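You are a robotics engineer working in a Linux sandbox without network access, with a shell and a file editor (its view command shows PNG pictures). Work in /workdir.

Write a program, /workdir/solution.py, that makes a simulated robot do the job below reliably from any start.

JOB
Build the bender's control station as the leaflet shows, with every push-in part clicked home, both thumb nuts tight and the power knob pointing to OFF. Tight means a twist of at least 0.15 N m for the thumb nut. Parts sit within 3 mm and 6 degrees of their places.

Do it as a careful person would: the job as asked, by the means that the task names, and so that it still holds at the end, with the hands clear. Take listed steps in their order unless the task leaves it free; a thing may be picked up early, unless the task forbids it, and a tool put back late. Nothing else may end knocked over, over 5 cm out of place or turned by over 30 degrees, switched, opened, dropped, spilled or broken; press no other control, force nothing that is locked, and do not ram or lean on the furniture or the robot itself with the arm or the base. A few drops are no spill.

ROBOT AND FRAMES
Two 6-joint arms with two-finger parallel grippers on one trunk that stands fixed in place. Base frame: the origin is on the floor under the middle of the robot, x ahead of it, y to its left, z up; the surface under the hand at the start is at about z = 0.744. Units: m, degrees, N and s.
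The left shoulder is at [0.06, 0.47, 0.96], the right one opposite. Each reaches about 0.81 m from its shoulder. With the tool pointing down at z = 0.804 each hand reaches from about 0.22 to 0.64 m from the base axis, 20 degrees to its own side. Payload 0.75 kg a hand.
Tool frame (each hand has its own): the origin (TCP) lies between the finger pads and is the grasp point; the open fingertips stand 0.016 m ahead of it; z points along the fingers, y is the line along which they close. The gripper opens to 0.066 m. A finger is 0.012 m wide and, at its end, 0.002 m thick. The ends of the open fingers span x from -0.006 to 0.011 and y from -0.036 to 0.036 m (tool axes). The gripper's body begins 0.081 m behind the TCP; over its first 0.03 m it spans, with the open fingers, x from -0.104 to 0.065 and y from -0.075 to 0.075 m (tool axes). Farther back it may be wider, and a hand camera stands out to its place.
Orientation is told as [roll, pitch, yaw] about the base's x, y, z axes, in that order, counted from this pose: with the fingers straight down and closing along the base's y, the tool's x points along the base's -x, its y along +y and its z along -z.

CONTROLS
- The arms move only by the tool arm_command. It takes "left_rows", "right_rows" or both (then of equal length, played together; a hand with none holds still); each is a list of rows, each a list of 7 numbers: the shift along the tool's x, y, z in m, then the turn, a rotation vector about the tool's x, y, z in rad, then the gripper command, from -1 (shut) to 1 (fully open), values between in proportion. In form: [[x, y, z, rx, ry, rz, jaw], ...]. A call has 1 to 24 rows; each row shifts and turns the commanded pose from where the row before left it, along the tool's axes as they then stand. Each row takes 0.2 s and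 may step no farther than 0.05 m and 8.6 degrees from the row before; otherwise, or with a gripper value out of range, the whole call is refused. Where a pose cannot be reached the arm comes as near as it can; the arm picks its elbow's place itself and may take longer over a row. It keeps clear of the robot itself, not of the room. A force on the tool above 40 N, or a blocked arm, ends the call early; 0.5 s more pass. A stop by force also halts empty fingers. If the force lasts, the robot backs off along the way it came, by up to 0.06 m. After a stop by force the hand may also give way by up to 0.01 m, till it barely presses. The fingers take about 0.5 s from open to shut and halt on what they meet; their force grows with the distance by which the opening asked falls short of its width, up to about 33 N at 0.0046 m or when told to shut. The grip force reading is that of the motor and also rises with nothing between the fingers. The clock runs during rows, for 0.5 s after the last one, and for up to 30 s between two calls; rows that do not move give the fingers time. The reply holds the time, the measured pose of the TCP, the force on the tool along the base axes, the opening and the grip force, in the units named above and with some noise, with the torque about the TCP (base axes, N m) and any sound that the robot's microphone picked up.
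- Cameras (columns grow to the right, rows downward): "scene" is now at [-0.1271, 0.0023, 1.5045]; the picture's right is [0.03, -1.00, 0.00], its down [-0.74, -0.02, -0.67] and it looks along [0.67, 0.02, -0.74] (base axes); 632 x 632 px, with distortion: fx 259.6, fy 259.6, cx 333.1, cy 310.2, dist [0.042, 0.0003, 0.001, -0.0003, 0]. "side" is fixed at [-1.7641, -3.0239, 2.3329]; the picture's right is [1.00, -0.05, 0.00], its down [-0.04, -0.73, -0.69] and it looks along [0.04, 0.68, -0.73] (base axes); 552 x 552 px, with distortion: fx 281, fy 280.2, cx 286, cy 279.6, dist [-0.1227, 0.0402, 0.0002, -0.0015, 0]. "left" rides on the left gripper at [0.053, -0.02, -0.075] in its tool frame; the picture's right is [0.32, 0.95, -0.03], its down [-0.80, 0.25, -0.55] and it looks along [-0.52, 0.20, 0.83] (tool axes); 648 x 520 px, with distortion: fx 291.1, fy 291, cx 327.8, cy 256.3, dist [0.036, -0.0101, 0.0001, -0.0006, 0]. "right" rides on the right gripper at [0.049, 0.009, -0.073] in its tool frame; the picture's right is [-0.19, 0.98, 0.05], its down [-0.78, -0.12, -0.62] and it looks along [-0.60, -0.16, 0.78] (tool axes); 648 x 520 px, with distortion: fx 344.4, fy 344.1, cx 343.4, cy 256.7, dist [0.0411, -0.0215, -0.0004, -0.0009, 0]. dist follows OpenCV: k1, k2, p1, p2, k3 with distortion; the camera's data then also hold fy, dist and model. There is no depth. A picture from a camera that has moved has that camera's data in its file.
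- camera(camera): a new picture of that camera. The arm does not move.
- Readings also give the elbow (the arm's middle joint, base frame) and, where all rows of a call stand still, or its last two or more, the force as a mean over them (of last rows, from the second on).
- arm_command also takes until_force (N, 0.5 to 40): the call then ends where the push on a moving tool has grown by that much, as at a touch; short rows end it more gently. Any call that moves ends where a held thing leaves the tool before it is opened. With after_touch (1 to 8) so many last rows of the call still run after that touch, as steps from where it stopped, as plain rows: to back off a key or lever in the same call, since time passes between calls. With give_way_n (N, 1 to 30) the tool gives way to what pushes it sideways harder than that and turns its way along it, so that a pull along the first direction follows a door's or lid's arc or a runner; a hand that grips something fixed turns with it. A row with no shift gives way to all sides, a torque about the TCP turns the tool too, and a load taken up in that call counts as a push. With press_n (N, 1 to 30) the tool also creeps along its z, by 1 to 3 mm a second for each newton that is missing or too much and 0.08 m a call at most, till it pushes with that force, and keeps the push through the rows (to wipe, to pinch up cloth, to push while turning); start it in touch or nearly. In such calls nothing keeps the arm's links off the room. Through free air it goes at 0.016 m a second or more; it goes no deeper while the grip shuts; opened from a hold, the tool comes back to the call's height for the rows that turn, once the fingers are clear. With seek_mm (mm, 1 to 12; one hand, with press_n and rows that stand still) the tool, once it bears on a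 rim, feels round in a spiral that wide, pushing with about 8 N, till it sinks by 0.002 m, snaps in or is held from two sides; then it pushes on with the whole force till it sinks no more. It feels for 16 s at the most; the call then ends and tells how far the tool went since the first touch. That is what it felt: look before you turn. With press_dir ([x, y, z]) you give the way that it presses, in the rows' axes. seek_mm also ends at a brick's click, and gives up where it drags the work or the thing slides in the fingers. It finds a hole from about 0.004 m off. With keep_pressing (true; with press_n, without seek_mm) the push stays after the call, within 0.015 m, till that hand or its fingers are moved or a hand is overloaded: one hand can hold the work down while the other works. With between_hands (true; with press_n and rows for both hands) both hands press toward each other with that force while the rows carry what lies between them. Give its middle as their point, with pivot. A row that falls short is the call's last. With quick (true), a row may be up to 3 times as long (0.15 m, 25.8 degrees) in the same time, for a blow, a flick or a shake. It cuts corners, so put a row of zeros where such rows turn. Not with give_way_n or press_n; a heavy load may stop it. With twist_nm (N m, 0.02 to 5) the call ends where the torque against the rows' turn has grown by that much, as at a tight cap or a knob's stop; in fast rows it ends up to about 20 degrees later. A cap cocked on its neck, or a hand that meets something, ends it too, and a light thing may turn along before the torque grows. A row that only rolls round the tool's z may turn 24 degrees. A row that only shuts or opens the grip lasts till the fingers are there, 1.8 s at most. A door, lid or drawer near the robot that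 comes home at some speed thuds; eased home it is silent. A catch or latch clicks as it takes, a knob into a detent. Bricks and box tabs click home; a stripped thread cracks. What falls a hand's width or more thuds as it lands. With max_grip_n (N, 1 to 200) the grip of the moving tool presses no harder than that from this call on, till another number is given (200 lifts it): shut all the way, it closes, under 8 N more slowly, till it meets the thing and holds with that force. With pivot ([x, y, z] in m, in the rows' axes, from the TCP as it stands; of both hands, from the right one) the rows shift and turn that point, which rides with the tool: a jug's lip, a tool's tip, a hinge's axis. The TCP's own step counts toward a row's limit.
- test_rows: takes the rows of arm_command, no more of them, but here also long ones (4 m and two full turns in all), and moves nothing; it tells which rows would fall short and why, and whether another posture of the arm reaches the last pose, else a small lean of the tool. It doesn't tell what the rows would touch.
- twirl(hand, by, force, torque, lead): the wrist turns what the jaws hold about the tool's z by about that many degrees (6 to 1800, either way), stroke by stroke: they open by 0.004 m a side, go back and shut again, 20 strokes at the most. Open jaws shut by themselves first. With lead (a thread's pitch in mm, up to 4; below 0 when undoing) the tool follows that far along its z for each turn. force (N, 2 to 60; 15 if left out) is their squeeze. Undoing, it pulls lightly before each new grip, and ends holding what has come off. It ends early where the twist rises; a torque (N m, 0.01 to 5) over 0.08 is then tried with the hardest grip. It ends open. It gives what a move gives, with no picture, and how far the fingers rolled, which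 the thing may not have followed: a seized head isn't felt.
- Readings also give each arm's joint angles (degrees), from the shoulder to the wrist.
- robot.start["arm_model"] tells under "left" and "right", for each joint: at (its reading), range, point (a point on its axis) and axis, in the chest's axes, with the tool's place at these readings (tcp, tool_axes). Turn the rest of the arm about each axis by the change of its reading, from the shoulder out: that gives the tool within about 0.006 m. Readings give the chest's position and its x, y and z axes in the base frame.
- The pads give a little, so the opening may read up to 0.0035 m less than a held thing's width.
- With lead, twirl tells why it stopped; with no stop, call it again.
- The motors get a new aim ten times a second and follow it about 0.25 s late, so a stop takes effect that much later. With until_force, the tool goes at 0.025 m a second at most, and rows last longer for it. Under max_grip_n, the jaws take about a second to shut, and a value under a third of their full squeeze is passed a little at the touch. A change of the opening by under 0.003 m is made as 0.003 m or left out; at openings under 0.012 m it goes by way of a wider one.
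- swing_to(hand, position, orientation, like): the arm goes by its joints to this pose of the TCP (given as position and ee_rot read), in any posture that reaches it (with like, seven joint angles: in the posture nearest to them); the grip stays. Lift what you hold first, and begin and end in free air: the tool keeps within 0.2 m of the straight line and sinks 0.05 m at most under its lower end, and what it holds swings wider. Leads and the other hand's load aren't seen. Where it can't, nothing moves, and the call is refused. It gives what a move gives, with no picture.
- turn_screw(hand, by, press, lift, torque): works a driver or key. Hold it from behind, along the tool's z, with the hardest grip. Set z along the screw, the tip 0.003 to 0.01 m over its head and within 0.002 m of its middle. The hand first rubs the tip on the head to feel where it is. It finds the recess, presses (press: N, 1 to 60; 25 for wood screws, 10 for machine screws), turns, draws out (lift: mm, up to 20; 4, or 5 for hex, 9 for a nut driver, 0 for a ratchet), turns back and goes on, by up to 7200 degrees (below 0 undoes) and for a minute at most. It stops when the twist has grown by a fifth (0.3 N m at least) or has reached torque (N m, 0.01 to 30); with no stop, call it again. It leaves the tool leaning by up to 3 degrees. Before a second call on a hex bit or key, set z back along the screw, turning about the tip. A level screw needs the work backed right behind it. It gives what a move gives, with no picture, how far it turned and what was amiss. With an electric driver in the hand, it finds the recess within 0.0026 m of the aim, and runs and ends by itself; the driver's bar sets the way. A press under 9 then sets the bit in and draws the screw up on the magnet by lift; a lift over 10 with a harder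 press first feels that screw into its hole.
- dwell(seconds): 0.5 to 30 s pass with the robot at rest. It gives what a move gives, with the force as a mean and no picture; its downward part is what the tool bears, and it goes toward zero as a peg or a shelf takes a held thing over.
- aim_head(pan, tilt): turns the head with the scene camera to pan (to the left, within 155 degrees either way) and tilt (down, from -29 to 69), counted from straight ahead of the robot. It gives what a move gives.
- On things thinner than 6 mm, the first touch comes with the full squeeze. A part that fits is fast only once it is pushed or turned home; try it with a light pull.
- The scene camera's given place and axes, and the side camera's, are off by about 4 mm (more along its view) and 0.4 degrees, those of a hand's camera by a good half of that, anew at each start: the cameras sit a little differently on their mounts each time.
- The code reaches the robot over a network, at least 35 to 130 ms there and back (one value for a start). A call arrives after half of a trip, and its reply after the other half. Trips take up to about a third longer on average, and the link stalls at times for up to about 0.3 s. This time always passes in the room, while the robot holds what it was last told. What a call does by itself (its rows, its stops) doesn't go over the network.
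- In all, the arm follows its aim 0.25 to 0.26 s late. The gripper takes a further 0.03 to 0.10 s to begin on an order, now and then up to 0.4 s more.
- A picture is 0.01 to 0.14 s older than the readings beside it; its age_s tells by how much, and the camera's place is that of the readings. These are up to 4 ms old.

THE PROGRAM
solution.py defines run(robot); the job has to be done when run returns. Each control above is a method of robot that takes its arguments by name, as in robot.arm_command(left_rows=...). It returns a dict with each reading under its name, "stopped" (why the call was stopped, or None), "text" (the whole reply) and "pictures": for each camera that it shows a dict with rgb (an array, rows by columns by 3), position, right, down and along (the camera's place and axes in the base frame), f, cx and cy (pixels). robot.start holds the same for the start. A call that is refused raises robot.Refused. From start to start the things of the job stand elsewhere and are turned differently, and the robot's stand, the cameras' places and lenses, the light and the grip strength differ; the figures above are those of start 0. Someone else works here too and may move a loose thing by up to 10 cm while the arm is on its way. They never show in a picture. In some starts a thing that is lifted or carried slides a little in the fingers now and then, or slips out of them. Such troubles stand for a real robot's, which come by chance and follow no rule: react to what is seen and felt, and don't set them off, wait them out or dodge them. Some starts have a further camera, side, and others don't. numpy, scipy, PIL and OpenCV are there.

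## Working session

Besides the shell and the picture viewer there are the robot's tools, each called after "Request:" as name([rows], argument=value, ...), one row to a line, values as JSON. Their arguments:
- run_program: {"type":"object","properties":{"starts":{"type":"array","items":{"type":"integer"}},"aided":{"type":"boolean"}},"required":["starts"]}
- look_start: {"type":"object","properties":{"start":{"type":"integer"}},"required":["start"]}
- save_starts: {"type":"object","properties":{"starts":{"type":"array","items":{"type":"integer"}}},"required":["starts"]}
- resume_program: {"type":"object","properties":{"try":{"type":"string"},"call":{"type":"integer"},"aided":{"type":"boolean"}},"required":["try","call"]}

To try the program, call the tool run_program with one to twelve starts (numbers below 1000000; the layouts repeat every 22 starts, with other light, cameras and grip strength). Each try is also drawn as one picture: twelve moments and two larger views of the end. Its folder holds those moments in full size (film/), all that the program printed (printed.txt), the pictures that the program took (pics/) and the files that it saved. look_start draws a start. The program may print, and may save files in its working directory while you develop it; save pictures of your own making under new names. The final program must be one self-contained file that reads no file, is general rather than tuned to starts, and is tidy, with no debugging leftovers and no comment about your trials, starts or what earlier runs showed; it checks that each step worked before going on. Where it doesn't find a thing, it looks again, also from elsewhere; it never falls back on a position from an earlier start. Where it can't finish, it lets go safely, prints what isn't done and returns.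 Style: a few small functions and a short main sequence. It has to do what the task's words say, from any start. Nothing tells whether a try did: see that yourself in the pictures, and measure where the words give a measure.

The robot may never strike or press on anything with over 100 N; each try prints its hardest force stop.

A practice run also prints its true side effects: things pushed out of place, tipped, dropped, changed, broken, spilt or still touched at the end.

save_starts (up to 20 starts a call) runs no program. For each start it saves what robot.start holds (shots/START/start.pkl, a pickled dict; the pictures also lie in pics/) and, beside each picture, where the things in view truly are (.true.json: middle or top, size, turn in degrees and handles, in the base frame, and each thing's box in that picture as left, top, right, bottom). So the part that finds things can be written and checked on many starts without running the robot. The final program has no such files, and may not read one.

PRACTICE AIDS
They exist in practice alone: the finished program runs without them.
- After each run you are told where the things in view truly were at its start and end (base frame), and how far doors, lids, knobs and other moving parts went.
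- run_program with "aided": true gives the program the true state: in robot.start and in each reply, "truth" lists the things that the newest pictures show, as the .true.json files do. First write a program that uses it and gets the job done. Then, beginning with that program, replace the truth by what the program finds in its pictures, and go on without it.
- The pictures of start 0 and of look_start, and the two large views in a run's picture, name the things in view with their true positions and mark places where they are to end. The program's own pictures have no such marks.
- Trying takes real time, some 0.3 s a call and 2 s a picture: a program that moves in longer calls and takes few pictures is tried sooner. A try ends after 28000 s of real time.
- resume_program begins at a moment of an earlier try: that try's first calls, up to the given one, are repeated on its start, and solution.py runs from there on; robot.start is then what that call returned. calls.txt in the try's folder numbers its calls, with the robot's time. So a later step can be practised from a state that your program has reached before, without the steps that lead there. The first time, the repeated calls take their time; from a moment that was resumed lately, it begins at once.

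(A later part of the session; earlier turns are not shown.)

```bash
cd /workdir/src; cat p6_bench.py
```

```text
# ---------------------------------------------------------------- what is on the table

CRUISE = 135
STANDS = [(290, 25, 0, 0), (270, 30, 40, 0), (260, 35, -45, -35), (250, 35, 60, 35),
          (250, 35, 0, 35), (250, 30, -40, 0), (250, 35, 0, -35), (230, 15, 0, 0)]
NEAR_STANDS = [(230, 0, 0, 0), (220, 5, 70, 20), (220, 5, -70, -20)]


class Thing:
    """A thing that has been seen, with its pose and the parts that are fitted to it."""

    def __init__(self, kind, T, scale):
        self.kind, self.pose, self.scale, self.fitted = kind, T, scale, []

    @property
    def middle(self):
        return apply(self.pose, self.kind.shape.middle * self.scale)

    @property
    def parts(self):
        return [Thing(kind, self.seat(at), self.scale) for kind, at in self.fitted]

    @property
    def fittings(self):
        return [solid for part in self.parts for solid in part.solids]

    @property
    def solids(self):
        return [apply(self.pose, solid * self.scale) for solid in self.kind.shape.solids] + self.fittings

    def seat(self, at):
        return self.pose @ pose(at=np.multiply(at, self.scale))

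    def covers(self, points):
        return abs(apply(inv(self.pose), points)[..., :2] / (120, 60)).max(-1) < self.scale

    def near(self, other):
        return norm((self.middle - other.middle)[:2]) < 18

    def hides(self, view, points):
        eye, *points = apply(inv(self.pose), np.vstack([view.camera[:3, 3], points])) / self.scale
        return self.kind.shape.hides(eye, np.array(points), 3)


class Bench:
    """The arms, and all that is known of the table."""

    def __init__(self, robot):
        self.robot, self.arms = robot, [Arm(robot, side) for side in HANDED]
        self.cal, self.out = Calibration(self.arms), list(self.arms)
        self.leaflet, self.cover, self.base = self.big = [Thing(kind, None, 1) for kind in (LEAFLET_KIND, COVER_KIND, BASE_KIND)]
        self.station, self.loose, self.astray, self.reserved, self.cleared = self.base, [], [], [], []
        self.hold = self.last_seen = None

    def rise(self, arm, load=0):
        while arm.tool[2, 3] < self.cal.table + CRUISE + load - 15:
            if not arm.line(shift(z=self.cal.table + CRUISE + load - arm.tool[2, 3]) @ arm.tool):
                raise Failed(f"the {arm.side} hand is caught")

    def park(self, but=None):
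        for arm in [arm for arm in self.out if arm is not but]:
            self.rise(arm)
            arm.swing(leaning(SHOULDER[arm.side] + (225, 0, 50), 0, 0))
            self.out.remove(arm)

    def travel(self, arm, T, load=0):
        """Takes one hand over everything to T, with the other hand out of the way."""
        self.park(arm)
        self.out, lift = [arm], self.cal.table + CRUISE + load - T[2, 3]
        self.rise(arm, load)
        arm.swing(shift(z=max(lift, 0)) @ T, 30 if self.hold else 45)
        if lift > 0 and not arm.line(T):
            raise Failed(f"the {arm.side} arm met something")

    def look_at(self, arm, at, distance, lean=0, spin=0, aside=0):
        """A picture from the nearest pose to the asked one that the arm can take, or None."""
        eye, arm.jaw = arm.mount[:3, 3], WIDE
        for more in range(0, 50, 5):
            T = leaning((0, 0, 0), arm.bearing(at) + aside * DEG, (lean + more) * DEG, spin * DEG)
            gaze, T[:3, 3] = apply(T, unit([14, 0, 15] - eye)), at - apply(T, eye)
            T[:3, 3] -= gaze * max(distance + more, (self.cal.table + CRUISE - T[2, 3]) / max(-gaze[2], 0.3))
            if slack(arm.joints(T)) > 3 * DEG and T[0, 3] > 200 and abs(T[1, 3] - 100 * T[1, 2]) < 520:
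                self.travel(arm, T)
                return arm.look()

    def watch(self, hold):
        """A picture from the side, by the free hand, of a thing that is held over the station."""
        arm, at, station = self.arms[hold.arm is self.arms[0]], hold.pose[:3, 3], self.station
        toward = turn(Z, arm.bearing(at))[:3, 0]
        x, y, _ = at - toward * (212 + max(170 * hold.arm.tool[:3, 2] @ toward, 0))
        self.out, arm.jaw = list(self.arms), WIDE
        arm.swing(leaning((x, y, self.cal.table + CRUISE), arm.bearing(at), 20 * DEG))
        view = arm.look().without(apply(hold.arm.tool, on_fingers(FINGER, hold.arm.opening)))
        seen = locate(view.without(station.fittings + hold.thing.solids), station.kind, station.pose, station.scale, 8, NEARLY)
        dbg(' watch %.2f' % seen[1], off(seen[0], station.pose))  #D
        view.camera = station.pose @ inv(seen[0]) @ view.camera
        return view

    def faces(self, view, points):
        """Whether the view shows each point from near, and well clear of the big things."""
        points = np.reshape(points, (-1, 3))
        shown = view.shows(view.project(points[:, None] + np.r_[np.eye(3), -np.eye(3)] * 7)).all(1)
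        return shown & (norm(points - view.camera[:3, 3], axis=1) < 350) & ~np.any([big.hides(view, points) for big in self.big], 0)

    def find_big(self, things):
        """Finds big things roughly, with the head's camera."""
        self.park()
        for pan, tilt in (0, 46), (18, 52), (-18, 40):
            self.robot.aim_head(pan=pan, tilt=tilt)
            view, scores = View(self.robot.camera(camera="scene")["pictures"]["scene"]), []
            for thing in self.big:
                if thing in things:
                    thing.pose, thing.scale, score = spot(view, thing.kind)
                    scores.append(score)
                    dbg(thing.kind.name, tw(thing.pose), '%.2f %.2f' % (thing.scale, score))  #D
                view = view.without(thing.solids)
            if min(scores) > 0.65:
                return
        raise Failed("the base, the cover or the leaflet is not in sight")

    def measure(self, thing, arms, stands):
        """Looks at a big thing from several sides, which tells its pose and the arms' errors."""
        index, count = self.cal.new_place(thing.pose), 0
        height = COVER_KIND.seats[0][2] if self.cover is thing is self.station else 0
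        for arm, stand in product(sorted(arms, key=lambda arm: arm not in self.out), stands):
            if view := self.look_at(arm, thing.middle, *stand):
                reach = 75 if len(self.cal.sightings[arm]) < 3 or not count else 40
                T, score, information = locate(view, thing.kind, thing.pose, self.cal.scale, reach)
                pre = off(T, thing.pose)  #D
                if score > 0.58 - 0.01 * len(thing.fitted):
                    self.cal.add(view, T, information, index, height)
                    thing.pose, count = self.cal.place(index) @ shift(z=height * self.cal.scale), count + 1
                    self.base.scale = self.cover.scale = self.cal.scale
                dbg(' measure', thing.kind.name, arm.side, stand, 'score %.2f' % score, pre, 'scale %.3f table %.1f' % (self.cal.scale, self.cal.table))  #D
        return count > 0

    def find_again(self, thing):
        if not self.measure(thing, self.arms, NEAR_STANDS):
            self.find_big([thing])
            if not self.measure(thing, self.arms, NEAR_STANDS):
                raise Failed(f"the {thing.kind.name} is not in sight")

    def survey(self):
        self.find_big(self.big)
        self.cal.scale = (self.cover.scale + self.base.scale) / 2
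        if not self.measure(self.base, self.arms[::-1], STANDS) or not self.measure(self.cover, self.arms, NEAR_STANDS):
            raise Failed("the hands' cameras do not see the base and the cover")

    def missing(self):
        known = [thing.kind for thing in self.loose + self.base.parts + self.cover.parts]
        return [kind for kind in PARTS if known.count(kind) < len(kind.seats)]

    def floored(self, view, on_station=False):
        """The view, set to look for parts that lie on the table or on the station."""
        view.level = self.cal.table + on_station * (66 if self.station is self.cover else 13) * self.cal.scale
        view.floor = self.station.covers if on_station else on_table
        return view

    def find_parts(self, needed=None):
        """Looks over the table from several sides, first where a part was lost, until none is missing."""
        cells = np.array(list(product(range(215, 780, 45), range(-540, 541, 45), [self.cal.table + 15])))
        cells = cells[~self.base.covers(cells) & ~self.cover.covers(cells)]
        nearness = np.exp(-(norm(cells[:, None] - cells, axis=2) / 90) ** 2)
        rounds = [] if self.last_seen is None else [(2 * (norm((cells - self.last_seen)[:, :2], axis=1) < 150), 0.52)]
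        seen, busy, views = np.zeros(len(cells)), np.zeros(len(cells)), []
        for wanted, least in rounds + [(1.5, 0.5), (3, 0.47), (4, 0.44)]:
            while self.missing() and (lack := (wanted + 2 * busy - seen).clip(0, 1)).any():
                k = np.argmax(lack * (nearness @ lack).clip(0, 5) * [1 + (self.arms[int(at[1] < 0)] in self.out) for at in cells])
                arm, aside = self.arms[int(cells[k, 1] < 0)], (0, 35, -35)[len(views) % 3]
                seen += nearness[k] ** 2 / 2
                if view := self.look_at(arm, cells[k], 215, 10, 0, aside) or self.look_at(arm, cells[k], 215, -20, aside):
                    views.append(copy(self.floored(view)))
                    seen += self.faces(view, cells)
                    for _, at in self.patches(view, self.loose):
                        busy[norm(cells - at, axis=1).argmin()] = 1
            if self.missing():  #D
                dbg('search', len(views), 'views', [k.name for k in self.missing()][:3]); keep('search', self, views)  #D
            self.recognise(views, least)
            if self.missing() and self.reserved:
                self.search_station(3 * least - 0.95)
        if needed and needed not in [thing.kind for thing in self.loose]:
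            raise Failed(f"no {needed.name} is to be found")

    def search_station(self, least):
        """Looks for parts that have fallen on the station."""
        views = [self.look_at(arm, self.station.middle + (0, y, 0), 170, 5, spin, aside)
                 for arm in self.arms for y, spin, aside in ((-60, 0, 30), (0, 40, 0), (0, -40, 0), (60, 0, -30))]
        dbg('station search'); keep('station', self, [v for v in views if v])  #D
        self.recognise([self.floored(view, True) for view in views if view], least)

    def patches(self, view, known):
        """Each patch in the view that might be a missing part: the kinds that have its hue, and its place."""
        known = known + self.station.parts + (self.big if view.floor is on_table else [])
        return [([kind for kind in self.missing() if kind.hue == hue], at)
                for hue in sorted({kind.hue for kind in self.missing()}) for at in blobs(view, hue)
                if self.faces(view, at)[0] and not any(thing.hides(view, view.cast(view.project(at), view.level))[0] for thing in known)]

    def guesses(self, view, kinds, at):
        """The kinds' parts at about that place, each in each way of lying, with how well they fit."""
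        scale = self.cal.scale
        for kind in kinds:
            for rest in kind.rests:
                x, y, _ = view.cast(view.project(at), Thing(kind, kind.lying(rest, 0, (0, 0, view.level), scale), scale).middle[2])[0]
                yaws = np.arange(0, 360 / (kind.turns if abs(rest[2, 2]) > 0.99 else 1), 15) * DEG
                for T in slide(view, kind, [kind.lying(rest, yaw, (x, y, view.level), scale) for yaw in yaws], scale, 16)[:1]:
                    T, score = match(view, kind, T, scale, 2)
                    if score > 0.45:
                        yield score, Thing(kind, T, scale)

    def recognise(self, views, least):
        """Adds the missing parts that explain the patches best in all the views together. Works on copies, to save memory."""
        guessed, scores = [], {}
        for view in map(copy, views):
            for kinds, at in self.patches(view, self.loose + [part for score, part in guessed if score > 0.76]):
                guessed += self.guesses(view, kinds, at)
        for _, part in sorted(guessed, key=lambda guess: -guess[0]):
            if sum(part.near(other) and part.kind is other.kind and part.pose[2, :3] @ other.pose[2, :3] > 0.99 for other in scores) < 2:
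                scores[part] = []
        for view in map(copy, views):
            for part in scores:
                if self.faces(view, part.middle)[0]:
                    scores[part].append(match(view, part.kind, part.pose, part.scale, 5)[1])
        rating = {part: np.mean(sorted(its)[len(its) // 4:] + [0.35]) - 0.04 * (tilt_of(part.pose) > 0.3) for part, its in scores.items()}
        for part in sorted(rating, key=rating.get, reverse=True):
            if not any(map(part.near, self.loose)) and rating[part] > .42: dbg('  cand %.2f' % rating[part], part.kind.name, part.middle.round(), 'tilt %.0f' % (tilt_of(part.pose) / DEG), len(scores[part]), part.kind in self.missing())  #D
            if rating[part] > least and part.kind in self.missing() and not any(map(part.near, self.loose)):
                self.loose.append(part)

    def check(self, view, thing, solids=()):
        """Corrects a thing's pose by a close view; one that is not there is given up for lost."""
        eye = view.camera[:3, 3]
        if thing in self.big:
            view = view.without(list(solids) + thing.fittings)
            T, score, _ = locate(view, thing.kind, thing.pose, thing.scale, 12, LEVEL)
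            if score < 0.68:
                near = [thing.pose @ flat(x, y, 0, yaw * DEG) for x, y, yaw in product(range(-24, 25, 8), range(-24, 25, 8), (-5, 0, 5))]
                for guess in slide(view, thing.kind, near, thing.scale, 12)[:5]:
                    T, score = max((T, score), locate(view, thing.kind, guess, thing.scale, 6, LEVEL)[:2], key=lambda fit: fit[1])
        else:
            nearer = [other for other in self.loose + self.station.parts if norm(other.middle - eye) < norm(thing.middle - eye)]
            view = self.floored(view, self.station.covers(thing.middle)).without([solid for other in nearer for solid in other.solids])
            T, score = match(view, thing.kind, match(view, thing.kind, thing.pose, thing.scale, 20)[0], thing.scale, 2)
            for rival, part in self.guesses(view, [thing.kind], Thing(thing.kind, T, thing.scale).middle):
                if rival > score + 0.06:
                    T, score = part.pose, rival - 0.06
        dbg(' check', thing.kind.name, '%.2f' % score, off(T, thing.pose)); snap('check', view, [(thing.kind.shape, T, thing.scale)], thing.kind.name, thing.pose)  #D
        if score < (0.52 if thing in self.big else 0.42):
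            self.lose(thing)
        thing.pose = T

    def lose(self, thing):
        self.last_seen = thing.middle
        if thing in self.loose:
            self.loose.remove(thing)
        else:
            self.astray.append(thing)
        raise Failed(f"the {thing.kind.name} is not where it was")
```

```bash
cd /workdir/src; cat p7_plan.py
```

```text
# ---------------------------------------------------------------- planning

REGRASP = 60


class Relief:
    """How high things stand over each millimetre of the table, with several margins round them."""

    def __init__(self, solids, table):
        self.table, self.maps = table, {margin: np.zeros((1600, 1100), np.uint8) for margin in (1, 3, 7, 14)}
        for solid in sorted(solids, key=lambda solid: solid[:, 2].max()):
            outline = cv2.convexHull((solid[:, :2] + (0, 800)).round().astype(np.int32))
            height = int(np.clip(round(solid[:, 2].max() - table), 0, 255))
            for margin, heights in self.maps.items():
                cv2.polylines(cv2.fillConvexPoly(heights, outline, height), [outline], True, height, 2 * margin)

    def clearance(self, points, margin):
        x, y = (points[..., 0] + 0.5).clip(0, 1099).astype(int), (points[..., 1] + 800.5).clip(0, 1599).astype(int)
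        return (points[..., 2] - self.table - self.maps[margin][y, x]).min(-1)

    def strain(self, arm, tools, openings, lenient=False):
        """How awkward each tool pose is; endless where it is out of reach or the hand would hit something."""
        lean = 180 - tilt_of(tools) / DEG
        above = shift(z=np.maximum(self.table + CRUISE - tools[:, 2, 3], 35)) @ tools
        room = np.minimum(slack(arm.joints(tools)), slack(arm.joints(above)) + 2 * DEG) / DEG
        cost = np.where((room > 2 - 3 * lenient) & (lean < 62 + 5 * lenient), 0.4 * lean + (lean - 25).clip(0) + 1.5 * (14 - room).clip(0), np.inf)
        index = np.flatnonzero(cost < np.inf)
        fingers = np.concatenate([(FINGER_POINTS + np.outer(openings[index] / 2, (0, 1, 0))[:, None]) * (1, side, 1) for side in (1, -1)], 1)
        fingers, body = apply(tools[index], fingers), apply(tools[index], arm.body)
        for points, margin, gap, price in ((fingers, 1, 1.2, np.inf), (fingers, 3, 1.2, 25), (fingers, 7, 1.2, 8),
                                           (body, 3 if lenient else 7, 0 if lenient else 4, np.inf), (body, 14, 12, 15)):
            cost[index] += np.where(self.clearance(points, margin) < gap, price, 0)
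        return cost

    def free_spots(self):
        """Places spread over the table where a part can be set down with room round it."""
        room = cv2.distanceTransform(np.uint8(self.maps[1] == 0), cv2.DIST_L2, 5)[::5, ::5]
        y, x = np.indices(room.shape) * 5 - np.array([800, 0])[:, None, None]
        spots = {np.argmax(np.minimum(room, 60) - np.hypot(x - u, y - v) / 2) for u in (270, 370, 470, 570) for v in range(-420, 421, 70)}
        return [np.array([x.flat[k], y.flat[k], self.table]) for k in sorted(spots) if room.flat[k] > 42]


def relief_of(bench, without, more=()):
    things = [thing for thing in [bench.cover, bench.base] + bench.loose if thing not in without]
    leaflet = [apply(bench.leaflet.pose, solid * bench.leaflet.scale) for solid in LEAFLET_ROOM]
    return Relief([solid for thing in things for solid in thing.solids] + leaflet + SURROUNDINGS + list(more), bench.cal.table)


def spots_for(bench, thing):
    return relief_of(bench, [thing], bench.reserved + bench.cleared).free_spots()


def grasp_costs(bench, relief, kind, T, seating=False, askew=True):
    """What each grasp on a thing at T costs, by arm, by alike turn and by grasp."""
    costs = []
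    for arm in bench.arms:
        tools, widths, poor = kind.grasps(arm, round(bench.cal.scale, 2))
        tools = T @ tools
        cost = np.where((abs(tools[:, 2, 1]) < 0.2) & (askew | (poor < ASKEW)), poor, np.inf)
        if seating:
            cost += seating_cost(kind, tools)
        some = cost < np.inf
        cost[some] += relief.strain(arm, tools[some], widths[some] + (5 if seating else 10))
        costs.append(cost.reshape(kind.turns, -1))
    return np.array(costs)


def seating_cost(kind, tools):
    """Parts are pushed home with the hand nearly upright; a nut needs it quite upright."""
    lean = 180 - tilt_of(tools) / DEG
    if kind is COVER_KIND:
        return 0 * lean
    return np.where(lean < (3 if kind is NUT_KIND else 39), 4 * (lean - 20).clip(0), np.inf)


def plan(bench, thing, seat=None):
    """The first carry on a thing's best way to the seat, or to a free spot: cost, arm, grasp, width, stop or None."""
    kind, relief, scale = thing.kind, relief_of(bench, [thing]), bench.cal.scale
    tools, widths, _ = kind.grasps(bench.arms[0], round(scale, 2))
    here = grasp_costs(bench, relief, kind, thing.pose)
    onward, first, stops = np.full(here[:, 0].shape, np.inf), np.full(here[:, 0].shape, -1), []
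    if seat is not None:
        onward = grasp_costs(bench, relief, kind, seat, seating=True, askew=False).min(1)
    if kind in PARTS and here.min() < np.inf and (here + onward[:, None]).min() > here.min() + REGRASP + 20:
        spots = spots_for(bench, thing)
        rests = kind.rests if tilt_of(thing.pose) > 0.3 else kind.rests[:1]
        stops = [kind.lying(rest, yaw * DEG, at, scale) for rest in rests if rest[2, 2] > -0.5 for at in spots
                 for yaw in range(0, 360 // (kind.turns if rest[2, 2] > 0.99 else 1), 30)]
        handy = np.tile(here.min((0, 1)) < here.min() + 30, kind.turns)
        there = np.array([grasp_costs(bench, relief, kind, T, askew=handy).min(1) + norm(T[:3, 3] - thing.middle) / 60 for T in stops])
        for _ in range(3):
            rest_of_way = (there + onward).min((1, 2)) + REGRASP if seat is not None else 200 * tilt_of(np.array(stops))
            by_stop = there + rest_of_way[:, None, None]
            first, onward = np.where(by_stop.min(0) < onward, by_stop.argmin(0), first), np.minimum(by_stop.min(0), onward)
    total = here + onward[:, None]
    side, turned, grasp = np.unravel_index(total.argmin(), total.shape)
    index = turned * total.shape[2] + grasp
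    return total.min(), bench.arms[side], tools[index], widths[index], (stops + [None])[first[side, grasp]]


def next_carry(bench, things, seat=None):
    """The best first carry for one of the things; where none can be gripped, one that takes a neighbour away."""
    (cost, *carry), thing = min(((plan(bench, thing, seat), thing) for thing in things), key=lambda option: option[0][0])
    if cost < np.inf:
        return thing, *carry
    inward = thing.middle + 40 * unit(min((at - thing.middle for at in SHOULDER.values()), key=norm))
    bench.cleared = [rod(260, 0, TABLE + 30, *inward[:2])]
    for other in sorted(bench.loose, key=lambda other: norm(other.middle - inward)):
        if other is not thing and norm(other.middle - inward) < 140:
            cost, *carry = plan(bench, other)
            if cost < np.inf:
                return other, *carry
    raise Failed(f"the {thing.kind.name} cannot be reached")


def plan_drag(bench):
    """Where to pull the station so that both hands reach it: goal, floor swept, parts in the way, arm, grasp, width."""
    station, options = bench.station, []
    for x, y in product((310, 335, 360), (-40, 0, 40)):
        goal = flat(x, y, station.pose[2, 3], -np.pi / 2)
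        way = blend(station.pose, goal, np.linspace(0, 1, 7))
        swept = list(apply(way, box(260, 140, 0, 9) * station.scale)) + [apply(goal, box(300, 180, 0, 9) * station.scale)]
        floor = Relief(swept, bench.cal.table)
        in_way = [part for part in bench.loose if floor.clearance(np.vstack(part.solids), 7) < -4]
        relief = relief_of(bench, in_way + [station, bench.base])
        costs = np.max([grasp_costs(bench, relief, station.kind, T) for T in way], 0).reshape(2, -1)
        side, grasp = np.unravel_index(costs.argmin(), costs.shape)
        tools, widths, _ = station.kind.grasps(bench.arms[side], round(station.scale, 2))
        options.append((costs.min() + 20 * len(in_way) + (x + abs(y)) / 2, goal, swept, in_way, bench.arms[side], tools[grasp], widths[grasp]))
    cost, *drag = min(options, key=lambda option: option[0])
    if cost == np.inf:
        raise Failed("the base cannot be reached")
    return drag
```

```bash
cd /workdir/src; cat p8_skills.py
```

```text
# ---------------------------------------------------------------- handling


class Hold:
    """A thing in a hand."""

    def __init__(self, bench, arm, thing):
        self.bench, self.arm, self.thing, self.width = bench, arm, thing, arm.opening + 1.3
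        self.origin, self.held = thing.pose, inv(arm.tool) @ thing.pose
        self.held[1, 3] -= apply(self.held, thing.kind.grip * thing.scale)[1]

    @property
    def pose(self):
        return self.arm.tool @ self.held

    def tool_for(self, T):
        return T @ inv(self.held)

    def feel(self):
        if self.arm.opening < 6:
            self.thing.pose, self.bench.hold = self.pose, None
            self.bench.lose(self.thing)

    def look(self):
        """Sees how the thing sits in the fingers now."""
        self.feel()
        view, thing = self.arm.look(), self.thing
        guess = view.tool @ self.held
        fast = refine(view, thing.kind.shape, guess, thing.scale, (3, 2, 1.5, 1, 1), HELD_FAST, view.tool)
        slid = max((refine(view, thing.kind.shape, shift(z=-drop) @ guess, thing.scale, (5, 4, 3, 3, 2, 2, 1.5, 1, 1), SLID, view.tool)
                    for drop in (-3, 0, 3, 6, 9)), key=lambda fit: fit[1])
        T = (slid if slid[1] > fast[1] + 0.15 else fast)[0]
        dbg(' held', thing.kind.name, '%.2f %.2f' % (fast[1], slid[1]), 'SLID' * (T is slid[0]), off(inv(view.tool) @ fast[0], self.held)[[0, 1, 5]], off(inv(view.tool) @ slid[0], self.held), '%.1f' % self.arm.opening); snap('held', view, [(thing.kind.shape, T, thing.scale)], thing.kind.name, guess)  #D
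        self.held, thing.pose = inv(view.tool) @ T, T
        return view

    def gauge(self):
        """Sees the station and the thing. One camera hardly tells how low and how straight it hangs, so the other hand looks too."""
        thing, near, fits = self.thing, self.look(), []
        self.bench.check(near, self.bench.station, thing.solids)
        side = self.bench.watch(self)
        grip = pose(near.tool[:3, :3], apply(thing.pose, thing.kind.grip * thing.scale))
        for depth, pitch in product(np.arange(-6, 6.1, 0.75), range(-16, 17, 4)):
            T = pose(at=unit((grip - near.camera)[:3, 3]) * depth) @ grip @ turn(Y, pitch * DEG) @ inv(grip) @ thing.pose
            T, score, _ = refine(near, thing.kind.shape, T, thing.scale, (3, 2, 1.5), HELD_FAST, near.tool)
            score += 2 * refine(side, thing.kind.shape, T, thing.scale, (1, 1), EXACTLY)[1]
            fits.append((score - abs(pitch) / 60 - abs(depth) / 100, T))
        was = thing.pose  #D
        thing.pose = max(fits, key=lambda fit: fit[0])[1]
        self.held = inv(near.tool) @ thing.pose
        dbg(' gauge', off(inv(near.tool) @ thing.pose, inv(near.tool) @ was)[[0, 2, 4]], '%.2f' % max(f[0] for f in fits)); snap('watch', side, [(thing.kind.shape, thing.pose, thing.scale), (self.bench.station.kind.shape, self.bench.station.pose, thing.scale)], thing.kind.name, was)  #D

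    def best_of(self, poses, extra=0):
        """Of poses for the thing, the one that is easiest for the hand."""
        tools = self.tool_for(np.array(poses))
        cost = relief_of(self.bench, [self.thing]).strain(self.arm, shift(z=1.5) @ tools, np.full(len(tools), self.width + 4), lenient=True)
        cost = cost + 300 * abs(tools[:, 2, 1]) + extra
        if cost.min() == np.inf:
            raise Failed(f"the {self.thing.kind.name} sits badly in the hand")
        return poses[cost.argmin()]

    def carry(self, T):
        hang = self.arm.tool[2, 3] - apply(self.pose, self.thing.kind.shape.corners * self.thing.scale)[:, 2].min()
        self.bench.travel(self.arm, self.tool_for(T), max(hang - 20, 0))
        self.feel()

    def lower(self, T, heights, touching=False):
        self.arm.follow(self.arm.joints(self.tool_for(shift(z=heights) @ T)), touching)
        self.feel()
        return (self.pose - T)[:3, 3]

    def land(self, T):
        """Comes down on T until the thing touches or has sunk in. The shoulder sticks most, so it alone moves at the end."""
        arm = self.arm
        above, q = arm.joints(self.tool_for(shift(z=[12, 0]) @ T))
        arc = jacobian(arm.side, q + arm.errors[:6], self.held[:3, 3])[:3] @ LIFTER
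        self.lower(T, [24, 22, 20, 18])
        for _ in range(5):
            arm.follow([above, *np.linspace(above, q + 4 * LIFTER / arc[2], 6)])
            miss = (self.pose - T)[:3, 3]
            if arm.force[2] > TOUCH:
                dbg('  land early', _, miss, arm.force)  #D
                return -miss[2]
            if norm(miss - arc * miss[2] / arc[2]) < 0.7:
                break
        free = min(arm.force[2], 3)
        for heights in [2.5, 1, -0.5, -2, -3.5], [-5, -6.5], [-8, -9.5]:
            arm.follow(q + np.outer(heights, LIFTER) / arc[2], touching=True)
            sunk = (T - self.pose)[2, 3]
            if sunk > 2.5 or arm.force[2] > free + 3.5:
                break
        e = (self.pose - T)[:3, 3]; dbg('  land', _, (miss - arc * miss[2] / arc[2])[:2], '%.1f' % miss[2], '->', (e - arc * e[2] / arc[2])[:2], 'sunk %.1f' % sunk, heights[-1], free, arm.force)  #D
        self.feel()
        return sunk

    def press(self, force):
        done = self.arm.bear(self.arm.tool, self.held[:3, 3], force, rest=2)
        self.feel()
        return done

    def release(self, gap):
        self.arm.relax()
        self.thing.pose, self.bench.hold = self.pose, None
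        self.arm.grip(self.width + gap)
        self.arm.line(self.arm.tool @ shift(z=-50), 10)


def reach_for(bench, thing, arm, grasp, width):
    """Sets the open fingers round the thing, after a close look at it."""
    arm.jaw, expected = width + 12, thing.pose
    bench.travel(arm, thing.pose @ grasp @ shift(z=-50))
    bench.check(arm.look(), thing)
    goal = thing.pose @ grasp
    if norm((goal - expected @ grasp)[:3, 3]) > 6:
        raise Failed(f"the {thing.kind.name} has moved")
    for back in 28, 18, 9, 3, 0:
        arm.line(goal @ shift(z=-back), 5)
    for _ in range(3):
        if (abs(twist(inv(goal) @ arm.tool)[:3]) > (1, 2, 1)).any():
            arm.follow(arm.joints(goal @ shift(z=[-7, -7, -4, -2, 0])))
    dbg(' grip', tw(inv(goal) @ arm.tool), arm.force)  #D


def pick(bench, thing, arm, grasp, width):
    reach_for(bench, thing, arm, grasp, width)
    arm.grip(0, max_grip_n=200)
    dbg(' gripped %.1f of %.1f' % (arm.opening, width), tw(inv(thing.pose @ grasp) @ arm.tool), 'N', arm.robot.last[arm.side + '_gripper_force'])  #D
    if not 0.6 * width - 2 < arm.opening < width + 3:
        bench.lose(thing)
    bench.hold = Hold(bench, arm, thing)
    return bench.hold


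def set_down(hold, poses):
    bench, thing = hold.bench, hold.thing
    T = hold.best_of(poses)
    hold.carry(shift(z=30) @ T)
    hold.look()
    for heights in [22, 16], [12, 8], [6, 4]:
        hold.lower(T, heights)
    for height in range(1, -12, -3):
        hold.lower(T, [height + 1.5, height], touching=True)
        if hold.arm.force[2] > 4.5:
            break
    dbg(' put', off(hold.pose, T), hold.arm.force)  #D
    hold.release(12)
    thing.pose = T
    bench.check(hold.arm.look(), thing)


def spiral(count):
    k = np.arange(count)
    return shift(0.4 * np.sqrt(k) * np.cos(2.4 * k), 0.4 * np.sqrt(k) * np.sin(2.4 * k))


def hover(hold, at):
    """Brings the thing over its seat and looks at both; gives the pose in which it is to sit."""
    station, kind = hold.bench.station, hold.thing.kind
    poses = kind.alike(station.seat(at))
    wound = HANDED[hold.arm.side] * hold.arm.joints(hold.tool_for(poses))[:, 5] / DEG
    seat = inv(station.pose) @ hold.best_of(poses, 5 * abs(wound + 135) * (kind is NUT_KIND))
    hold.carry(station.pose @ seat @ shift(z=kind.rim + 26))
    if kind is COVER_KIND:
        hold.look()
    else:
        hold.gauge()
    return station.pose @ seat


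def bear_down(hold, seat, rim):
    """Presses ever harder until the part clicks, or turns out to be on the rim; tells whether it is home."""
    arm, heights = hold.arm, []
    for force in range(4, 37, 4):
        done = hold.press(force)
        *aside, height = (hold.pose - seat)[:3, 3]
        heights.append(height)
        dbg('  press', force, off(hold.pose, seat)[:3], arm.force)  #D
        missed = height > rim - 1.5 and (norm(aside) > 3.5 or (force >= 16 and height > heights[-3] - 0.6))
        if arm.clicked or missed or not done or arm.force[2] > 32:
            break
    if arm.clicked or height > 2.5:
        return arm.clicked
    arm.relax()
    hold.gauge()
    return norm(twist(inv(seat) @ hold.pose) / (3, 3, 1, 0.1, 0.1, 0.1)) < 1


def push_in(hold, at):
    """Feels the part into its seat and presses it home."""
    rim = hold.thing.kind.rim * hold.thing.scale
    for offset in spiral(6):
        seat, hold.arm.clicked = hover(hold, at), False
        if hold.land(offset @ seat @ shift(z=rim)) > -2.5 and bear_down(hold, seat, rim):
            return hold.release(6)
    raise Failed(f"the {hold.thing.kind.name} does not go in")


def put_cover_on(hold, at):
    seat = hover(hold, at)
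    for offset in spiral(10):
        if hold.land(offset @ seat @ shift(z=COVER_KIND.rim + 1)) > 2.5:
            hold.lower(seat, [6, 4, 2, 0, -2, -4], touching=True)
            hold.look()
            dbg('  cover', off(hold.pose, seat), hold.arm.force)  #D
            if (hold.pose - seat)[2, 3] < 2 and tilt_of(hold.pose) < DEG:
                return hold.release(12)
    raise Failed("the cover does not go on")


def start_nut(hold, at):
    """Turns the nut on its stud until a light pull shows that the thread has caught."""
    arm, seat = hold.arm, hover(hold, at)
    for offset in spiral(6):
        hold.lower(seat, [30, 33, 36])
        free = arm.force[2]
        hold.land(offset @ seat @ shift(z=NUT_KIND.rim))
        for angle in np.arange(0, 271, 45) * DEG:
            T = flat(*hold.pose[:3, 3], yaw_of(seat) - angle)
            arm.bear(hold.tool_for(T), hold.held[:3, 3], 2, rows=6)
            dbg('  thread', tw(inv(seat) @ hold.pose), arm.force, arm.torque)  #D
        low = hold.pose
        for height in range(4, 21, 2):
            rise = hold.lower(low, [height - 1, height], touching=True)[2]
            held_back = arm.force[2] < free - 2.5
            dbg('  pull', height, '%.1f' % rise, free, arm.force)  #D
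            if held_back or rise > 4:
                break
        if held_back or rise <= 4:
            return hold.release(12)
    raise Failed("the thumb nut does not catch its thread")


def grip_nut(arm, angle, force):
    """Takes a new grip with the wrist rolled back. The hand stays where the nut has drawn it, which centres it."""
    arm.relax()
    arm.grip(36)
    arm.roll(angle)
    arm.grip(0, max_grip_n=force)


def turn_nut(arm, angle, **options):
    done = arm.opening > 18 and arm.roll(angle, 15 * DEG, **options)
    if arm.opening < 18:
        raise Failed("the fingers have missed the thumb nut")
    return done


def wrench(arm, idle):
    """Turns on in small steps; tells whether the nut stood firm against well over the twist asked for."""
    grip_nut(arm, -60 * DEG, 200)
    twists = [0]
    for angle in np.arange(-58, -20, 2) * DEG:
        turn_nut(arm, angle)
        twists.append(arm.torque - idle)
        dbg('  wrench %.1f' % (arm.q[5] / DEG), arm.torque, arm.force, '%.1f' % arm.opening)  #D
        if min(twists[-2:]) > 0.31 or min(twists[-6:]) > 0.21:
            return True
    return False


def tighten(bench, at):
    """Runs the nut down its stud stroke by stroke; tells whether it is tight."""
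    station, idle = bench.station, [0.03]
    top = apply(station.seat(at), (0, 0, 22))
    arm = max(bench.arms, key=lambda arm: slack(arm.joints(leaning(top, arm.bearing(top), 0))))
    reach_for(bench, station, arm, inv(station.pose) @ leaning(top, arm.bearing(top), 0, -135 * DEG), 26)
    for _ in range(14):
        grip_nut(arm, -135 * DEG, 24)
        p = tw(inv(station.seat(at)) @ arm.tool @ DOWN)[:3]; w = arm.opening  #D
        free = turn_nut(arm, 135 * DEG, twist_nm=0.12)
        dbg('  stroke', p, tw(inv(station.seat(at)) @ arm.tool @ DOWN)[:3], '%.0f' % (arm.q[5] / DEG), arm.torque, arm.force, '%.1f %.1f' % (w, arm.opening))  #D
        if free and arm.torque < 0.1:
            idle.append(arm.torque)
        elif wrench(arm, np.median(idle)):
            return True
        if abs(arm.tool[2, 3] - top[2]) > 4.5:
            break
    return False
```

```bash
cd /workdir/src; cat p9_main.py dbg.py
```

```text
# ---------------------------------------------------------------- the job


def let_go(bench):
    """Sets down what is held and lifts the hands clear."""
    if hold := bench.hold:
        thing = hold.thing
        spots = spots_for(bench, thing) if thing in bench.loose else []
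        bench.rise(hold.arm)
        hold.look()
        set_down(hold, [hold.origin] + [thing.kind.lying(np.eye(4), yaw * DEG, at, thing.scale) for at in spots for yaw in range(0, 360, 30)])
    for arm in bench.out:
        if arm.jaw == 0:
            arm.relax()
            arm.grip(arm.opening + 10)
        bench.rise(arm)


def recover(bench):
    """Frees the hands and finds the things that have moved or been lost."""
    let_go(bench)
    while bench.astray:
        bench.find_again(bench.astray[0])
        bench.astray.pop(0)
    if bench.last_seen is not None:
        bench.find_parts()
        bench.last_seen = None


def insist(bench, step, *details):
    """Repeats a step until it says that it is done, getting over what goes wrong on the way."""
    troubles = []
    for _ in range(30):
        try:
            checkpoint(bench, step.__name__, *details)  #D
            recover(bench)
            if step(bench, *details):
                return
        except Failed as trouble:
            dbg('TROUBLE', trouble)  #D
            troubles.append(str(trouble))
            if troubles.count(str(trouble)) > 5:
                raise
    raise Failed("it took too many moves")


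def lift(bench, thing, arm, grasp, width):
    dbg('LIFT', thing.kind.name, thing.middle.round(), arm.side, 'lean %.0f' % (180 - tilt_of(thing.pose @ grasp) / DEG), (arm.joints(thing.pose @ grasp) / DEG).round())  #D
    hold = pick(bench, thing, arm, grasp, width)
    arm.line(shift(z=45) @ arm.tool, 10)
    hold.look()
    return hold


def bring_near(bench):
    """Slides the station to where both hands reach it, after taking the parts in its way aside."""
    station = bench.station
    if norm(station.pose[:2, 3] - (330, 0)) < 65 and abs(wrap(yaw_of(station.pose) + np.pi / 2)) < 30 * DEG:
        bench.reserved = [apply(station.pose, box(300, 180, 0, 9) * station.scale)]
        return True
    goal, bench.reserved, in_way, *grip = plan_drag(bench)
    dbg('DRAG', tw(goal), [p.kind.name for p in in_way], grip[0].side, tw(grip[1] @ DOWN))  #D
    if in_way:
        thing, *grip, stop = next_carry(bench, in_way)
        return set_down(lift(bench, thing, *grip), thing.kind.alike(stop))
    hold = pick(bench, station, *grip)
    bench.hold, bench.astray = None, [station]
    for T in blend(station.pose, goal, np.arange(1, 5) / 4):
        hold.arm.line(hold.tool_for(T), 10, touching=True)
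        dbg('  drag', off(hold.pose, T), hold.arm.force, hold.arm.opening)  #D
    hold.arm.line(shift(*(goal - hold.pose)[:2, 3].clip(-20, 20)) @ hold.tool_for(goal), 5, touching=True)
    hold.release(16)


def fit(bench, kind, at):
    """Makes the next carry toward having a thing of the kind in the seat; tells whether it sits there."""
    station, things = bench.station, [thing for thing in bench.loose + [bench.cover] if thing.kind is kind]
    if not things:
        return bench.find_parts(kind)
    if not bring_near(bench):
        return False
    thing, *grip, stop = next_carry(bench, things, station.seat(at))
    hold = lift(bench, thing, *grip)
    if stop is not None:
        return set_down(hold, thing.kind.alike(stop))
    if kind is COVER_KIND:
        put_cover_on(hold, at)
        bench.station, bench.astray = thing, [thing]
        return True
    (start_nut if kind is NUT_KIND else push_in)(hold, at)
    bench.loose.remove(thing)
    station.fitted.append((kind, at))
    return True


def run(robot):
    robot = Spy(robot)  #D
    steps = [(kind, at) for kind in INNER + [COVER_KIND, NUT_KIND] + OUTER for at in kind.seats]
    bench = Bench(robot)  #T
    bench = restore(robot, RESUME, steps) if RESUME else Bench(robot)  #D
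    try:
        bench.survey()  #T
        RESUME or bench.survey()  #D
        while steps:
            kind, at = steps[0]
            insist(bench, fit, kind, at)
            if kind is NUT_KIND:
                insist(bench, tighten, at)
            steps.pop(0)
        print("The control station is built.")
    except (Failed, robot.Refused) as trouble:
        print(f"Stopped, as {trouble}. Not done:", ", ".join(kind.name for kind, _ in steps))
    with suppress(Failed, robot.Refused):
        let_go(bench)
        final_look(bench)  #D
        bench.park()

# ---- development only
import pickle, time, os, sys, traceback
np.set_printoptions(precision=2, suppress=True, linewidth=220)
LOG = []
def dbg(*a):
    with open('dbg.txt', 'a') as f: print(f'[{Spy.n}]', *a, file=f)
class Spy:
    n = 0
    def __init__(s, robot): s.r = robot; s.start = robot.start; s.Refused = robot.Refused; s.truth = robot.start.get('truth')
    def __getattr__(s, name):
        def call(**k):
            r = getattr(s.r, name)(**k); Spy.n += 1; s.last = r
            if r.get('truth'): s.truth = r['truth']
            if name != 'camera':
                for l in r['text'].split('\n'):
                    if not l.startswith(('time', 'left_', 'right_', 'chest', 'head', 'left joints', 'right joints', 'stops so far')): dbg('   >>', l)
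            return r
        return call
def true_pose(t): return flat(t['centre'][0] * 1e3, t['centre'][1] * 1e3, t['foot_top_z'][0] * 1e3, t['yaw'] * DEG)
def draw(v, items, k=2, crop=None):
    im = cv2.resize(v.rgb[..., ::-1], None, fx=k, fy=k, interpolation=cv2.INTER_CUBIC); U = []
    for sh, T, sc in items:
        u = v.edges(sh, T, sc)[1]; U.append(u)
        for p in u: cv2.circle(im, tuple(((p + .5) * k - .5).round().astype(int).tolist()), 0 if k < 3 else 1, (255, 0, 255), -1)
    if crop:
        c = (v.project(apply(items[0][1], items[0][0].corners.mean(0))) * k).astype(int); im = cv2.getRectSubPix(im, (crop, crop), (float(c[0]) + .5, float(c[1]) + .5))
    return im
def tw(T): v = twist(T); return np.r_[v[:3], v[3:] / DEG].round(2)
def off(A, B): return np.r_[A[:3, 3] - B[:3, 3], twist(A @ inv(B))[3:] / DEG].round(2)
def slim(v):
    import copy
    v = copy.copy(v); v.__dict__.pop('image', 0); v.__dict__.pop('hues',0); v.__dict__.pop('floor',0); v.__dict__.pop('edge_maps',0); v.clear = v.clear.copy()
    if hasattr(v, 'arm'): v.side = v.arm.side; v.arm = None
    return v.__dict__
def fat(d):
    v = View.__new__(View); v.__dict__.update(d); v.__dict__.pop('image', 0); return v

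RESUME = None
def snap(name, v, items, kind=None, guess=None):
    cv2.imwrite('d%04d_%s.jpg' % (Spy.n, name), draw(v, items, 1.5)[:560])
    d = slim(v); d['rgb'] = cv2.imencode('.png', d['rgb'])[1]; d['clear'] = cv2.imencode('.png', d['clear'])[1]
    pickle.dump((d, kind, guess, items[0][1], items[0][2]), open('e%04d_%s.pkl' % (Spy.n, name), 'wb'))
def unsnap(path):
    d, *rest = pickle.load(open(path, 'rb')); d['rgb'] = cv2.imdecode(d['rgb'], -1); d['clear'] = cv2.imdecode(d['clear'], -1); return fat(d), *rest
def final_look(b):
    ims = [v.rgb[:340, ::, ::-1] for a in b.arms if (v := b.look_at(a, b.station.middle + (0, 0, 30), 200, 20, -20 * HANDED[a.side] * 2))]
    if ims: cv2.imwrite('end.jpg', np.hstack(ims))
    import resource; dbg('END cpu %.0f' % time.process_time(), 'MB', resource.getrusage(0).ru_maxrss // 1024)
def pack(b):
    th = lambda t: (t.kind.name, t.pose, t.scale, [(k.name, at) for k, at in t.fitted]); every = b.big + b.loose
    return dict(n=Spy.n, arms=[{k: v for k, v in a.__dict__.items() if k != 'robot'} for a in b.arms], cal=dict(table=b.cal.table, scale=b.cal.scale, places=b.cal.places), sight=[b.cal.sightings[a] for a in b.arms],
        things=[th(t) for t in every], out=[b.arms.index(a) for a in b.out], station=every.index(b.station), astray=[every.index(t) for t in b.astray],
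        rest={k: v for k, v in b.__dict__.items() if k in ('reserved', 'cleared', 'last_seen')}, hold=b.hold and (b.arms.index(b.hold.arm), every.index(b.hold.thing), {k: v for k, v in b.hold.__dict__.items() if k not in ('bench', 'arm', 'thing')}))
def unpack(d, robot=None):
    K = {k.name: k for k in PARTS + [LEAFLET_KIND, COVER_KIND, BASE_KIND]}
    def th(x): t = Thing(K[x[0]], x[1], x[2]); t.fitted = [(K[f[0]], f[1] if len(f) == 2 else f[1][:3, 3] / x[2]) for f in x[3]]; return t
    b = Bench.__new__(Bench); b.robot = robot; b.arms = []
    for s in d['arms']: a = Arm.__new__(Arm); a.__dict__.update(s); a.robot = robot; b.arms.append(a)
    b.cal = Calibration(b.arms); b.cal.__dict__.update(d['cal']); b.cal.sightings = dict(zip(b.arms, d['sight'])); every = [th(x) for x in d['things']]
    b.leaflet, b.cover, b.base = b.big = every[:3]; b.loose = every[3:]; b.out = [b.arms[i] for i in d['out']]; b.station = every[d['station']]; b.astray = [every[i] for i in d['astray']]; b.__dict__.update(d['rest']); b.hold = None
    if d['hold']: h = b.hold = Hold.__new__(Hold); h.bench, h.arm, h.thing = b, b.arms[d['hold'][0]], every[d['hold'][1]]; h.__dict__.update(d['hold'][2])
    return b
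def checkpoint(b, name, *a): pickle.dump(pack(b), open('c%d.pkl' % Spy.n, 'wb')); dbg('=====', name, *[getattr(x, 'name', x) for x in a], 'cpu %.0f' % time.process_time())
def keep(name, b, views): pickle.dump((pack(b), [slim(v) for v in views]), open('%s%d.pkl' % (name, Spy.n), 'wb'))
def restore(robot, path, steps):
    d = pickle.load(open('/workdir/runs/' + path + '.pkl', 'rb')); b = unpack(d, robot); Spy.n = d['n']
    del steps[:len(b.base.fitted) + len(b.cover.fitted) + (b.station is b.cover)]
    return b
```

```bash
cd /workdir/dev; cat env.py ed.py sum.sh rng.sh t15.py nuts.py mont.py; ls ../runs | tail -30; nproc; free -g
```

```text
import glob,sys
sys.path.insert(0,'/workdir/dev')
for f in sorted(glob.glob('/workdir/src/p?_*.py'))+['/workdir/src/dbg.py']: exec(compile(open(f).read(),f,'exec'))
from mont import mont
def load(run):
    D=pickle.load(open(f'/workdir/runs/{run}/D.pkl','rb')); arms=[]
    for s in D['arms']:
        a=Arm.__new__(Arm); a.__dict__.update(s); arms.append(a)
    cal=Calibration(arms); cal.__dict__.update(D['cal']); cal.sightings=dict(zip(arms,D['sight']))
    b=Bench.__new__(Bench); b.arms=arms; b.cal=cal
    b.leaflet,b.cover,b.base=[Thing(k,*x) for k,x in zip((LEAFLET_KIND,COVER_KIND,BASE_KIND),D['big'])]
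    views=[]
    for tag,d,tr in D['data']:
        v=fat(d); v.tag=tag; v.truth=tr
        if tag!='scene':
            v.arm=a=arms[v.side=='right']; v.camera0=v.camera; v.tool=true_tool(a.side,a.errors,v.q); v.camera=v.tool@nudge(a.errors[12:])@a.mount
        views.append(v)
    return b,views,D['tr']
KIND={k.name:k for k in PARTS}; KIND['plug-in relay']=KIND['relay']
RUNS=[f'029_start{s}' for s in (45,48,50,51,56,57,58)]
def true_things(b,V):
    tr=[]
    for v in V: tr+=[t for t in v.truth if 'centre' in t and all(t['centre']!=u['centre'] for u in tr)]
    M=b.base.pose@inv([true_pose(t) for t in tr if 'station base' in t['name']][0])
    return [Thing(KIND[t['name']],M@true_pose(t)@shift(y=-KIND[t['name']].shape.middle[1]),b.cal.scale) for t in tr if 'station' not in t['name']]
import os
os.chdir('/workdir/src')
def sub(path, old, new):
    s = open(path).read()
    assert s.count(old) == 1, (path, old[:60], s.count(old))
    open(path, 'w').write(s.replace(old, new))
def between(path, a, b, new):
    s = open(path).read()
    assert s.count(a) == 1, (path, a, s.count(a))
    i = s.index(a); j = s.index(b, i + 1) if b else len(s)
    open(path, 'w').write(s[:i] + new + s[j:])
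#!/bin/bash
cd /workdir/runs; for d in $1*; do echo "== $d $(tail -1 $d/calls.txt) $(grep END $d/dbg.txt) snaps $(grep -c 'heard: \(snap\|pop\)' $d/dbg.txt) lands $(grep -c ' land ' $d/dbg.txt)"; tail -3 $d/printed.txt | cut -c1-200; grep -h "TROUBLE\|SLID\|>>" $d/dbg.txt | grep -v "heard: snap\|heard: pop\|torque grew" | cut -c1-150 | head -${2:-10}; done
#!/bin/bash
# rng.sh run from to [exclude]
awk -F'[][]' -v a=$2 -v b=$3 '$2+0>=a && $2+0<=b' /workdir/runs/$1/dbg.txt | grep -v "${4:-XXXX}" | sed 's/  */ /g' | cut -c1-150
exec(open('/workdir/dev/env.py').read())
dbg=lambda *a: print(*a)
d,V=pickle.load(open('/workdir/runs/035_start80/search622.pkl','rb')); b=unpack(d); V=[fat(v) for v in V]
V=[b.floored(v,True) for v in V if norm(v.camera[:3,3]-b.base.middle)<260 and v.shows(v.project(b.base.middle))]; print(len(V))
b.recognise(V,.9)
for drop in 'fuse carrier','relay':
    b=unpack(d); i=[k.name for k,_ in b.base.fitted].index(drop); b.loose=[t for t in b.loose]+[Thing(KIND['green contact block'],shift(900,0,0),1)]
    b.missing=lambda:[KIND[drop],KIND['red contact block']]; print('absent',drop); b.recognise(V,.9)
d,V=pickle.load(open('/workdir/runs/035_start79/search177.pkl','rb')); b=unpack(d); L=[]; dbg=lambda *a:L.append(a); b.recognise([b.floored(fat(v)) for v in V],.5)
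print('; '.join(f"{a[0][7:]} {a[1]} n{a[4]}"+(' '+a[3] if a[3]!='tilt 0' else '')+('' if a[5] else f' EXTRA {a[2]}') for a in L))
R={}
for run in sorted(glob.glob('/workdir/runs/035_*')):
    b=unpack(pickle.load(open(sorted(glob.glob(run+'/c*.pkl'))[0],'rb')))
    for f in sorted(glob.glob(run+'/e*check.pkl')):
        v,k,guess,T,sc=unsnap(f)
        if k not in KIND: continue
        v=b.floored(v); T,s=match(v,KIND[k],T,sc,2)
        r=max([(x,tilt_of(p.pose)/DEG) for x,p in b.guesses(v,[KIND[k]],Thing(KIND[k],T,sc).middle) if tilt_of(p.pose)>.1],default=(0,0))
        R.setdefault(k,[]).append((round(r[0]-s,2),round(s,2),round(r[1]),run[-2:]+'/'+f[-14:-10]))
for k in R: print(k,len(R[k]),*['%.2f(%.2f,%d,%s)'%x for x in sorted(R[k])[::-1][:9 if 'nut' in k else 2]])
import glob,re,sys
for d in sorted(glob.glob('/workdir/runs/'+sys.argv[1]+'*')):
    out=''
    for l in open(d+'/dbg.txt'):
        w=re.sub(r'[\[\]]',' ',l).split()
        if 'stroke' in l: out+=' s%s/%s'%(w[9],w[8]) if abs(float(w[8]))<130 or 0 else ' s'+w[9]
        elif 'wrench' in l: out+=' '+w[3].lstrip('0')
        elif ' pull ' in l: last=' pull%s:%s,%.1f'%(w[2],w[3],float(w[7])-float(w[4]))
        elif 'LIFT thumb' in l: last=''
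        elif '= tighten' in l: out+='\n   '+last if last else ' |'; last=''
        elif 'check cover' in l and abs(float(w[-1]))>1: out+=' <turned %s>'%w[-1]
        elif 'scale' in l: sc=w[-3]
    print(d[-7:],sc,out)
import sys,cv2,numpy as np,os
def mont(ims,cols,out,scale=1):
    ims=[cv2.resize(i,None,fx=scale,fy=scale,interpolation=cv2.INTER_AREA if scale<1 else cv2.INTER_CUBIC) for i in ims]
    h=max(i.shape[0] for i in ims); w=max(i.shape[1] for i in ims)
    rows=(len(ims)+cols-1)//cols; M=np.zeros((h*rows,w*cols,3),np.uint8)
    for k,i in enumerate(ims): M[k//cols*h:k//cols*h+i.shape[0],k%cols*w:k%cols*w+i.shape[1]]=i
    cv2.imwrite(out,M)
if __name__=='__main__':
    out,cols,scale=sys.argv[1],int(sys.argv[2]),float(sys.argv[3]); ims=[]
    for f in sys.argv[4:]:
        i=cv2.imread(f); cv2.putText(i,os.path.basename(f)[:-4],(5,20),0,0.6,(0,255,255),2); ims.append(i)
    mont(ims,cols,out,scale)
029_start57
029_start58
029_start59
030_start48
031_start44
032_start67
032_start68
032_start69
032_start70
032_start71
032_start72
032_start73
032_start74
033_start67
033_start68
033_start69
033_start70
033_start71
033_start73
034_start67
035_start75
035_start76
035_start77
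035_start78
035_start79
035_start80
035_start84
035_start85
036_start0
037_start79
2
               total        used        free      shared  buff/cache   available
Mem:               3           0           3           0           0           3
Swap:              0           0           0
```

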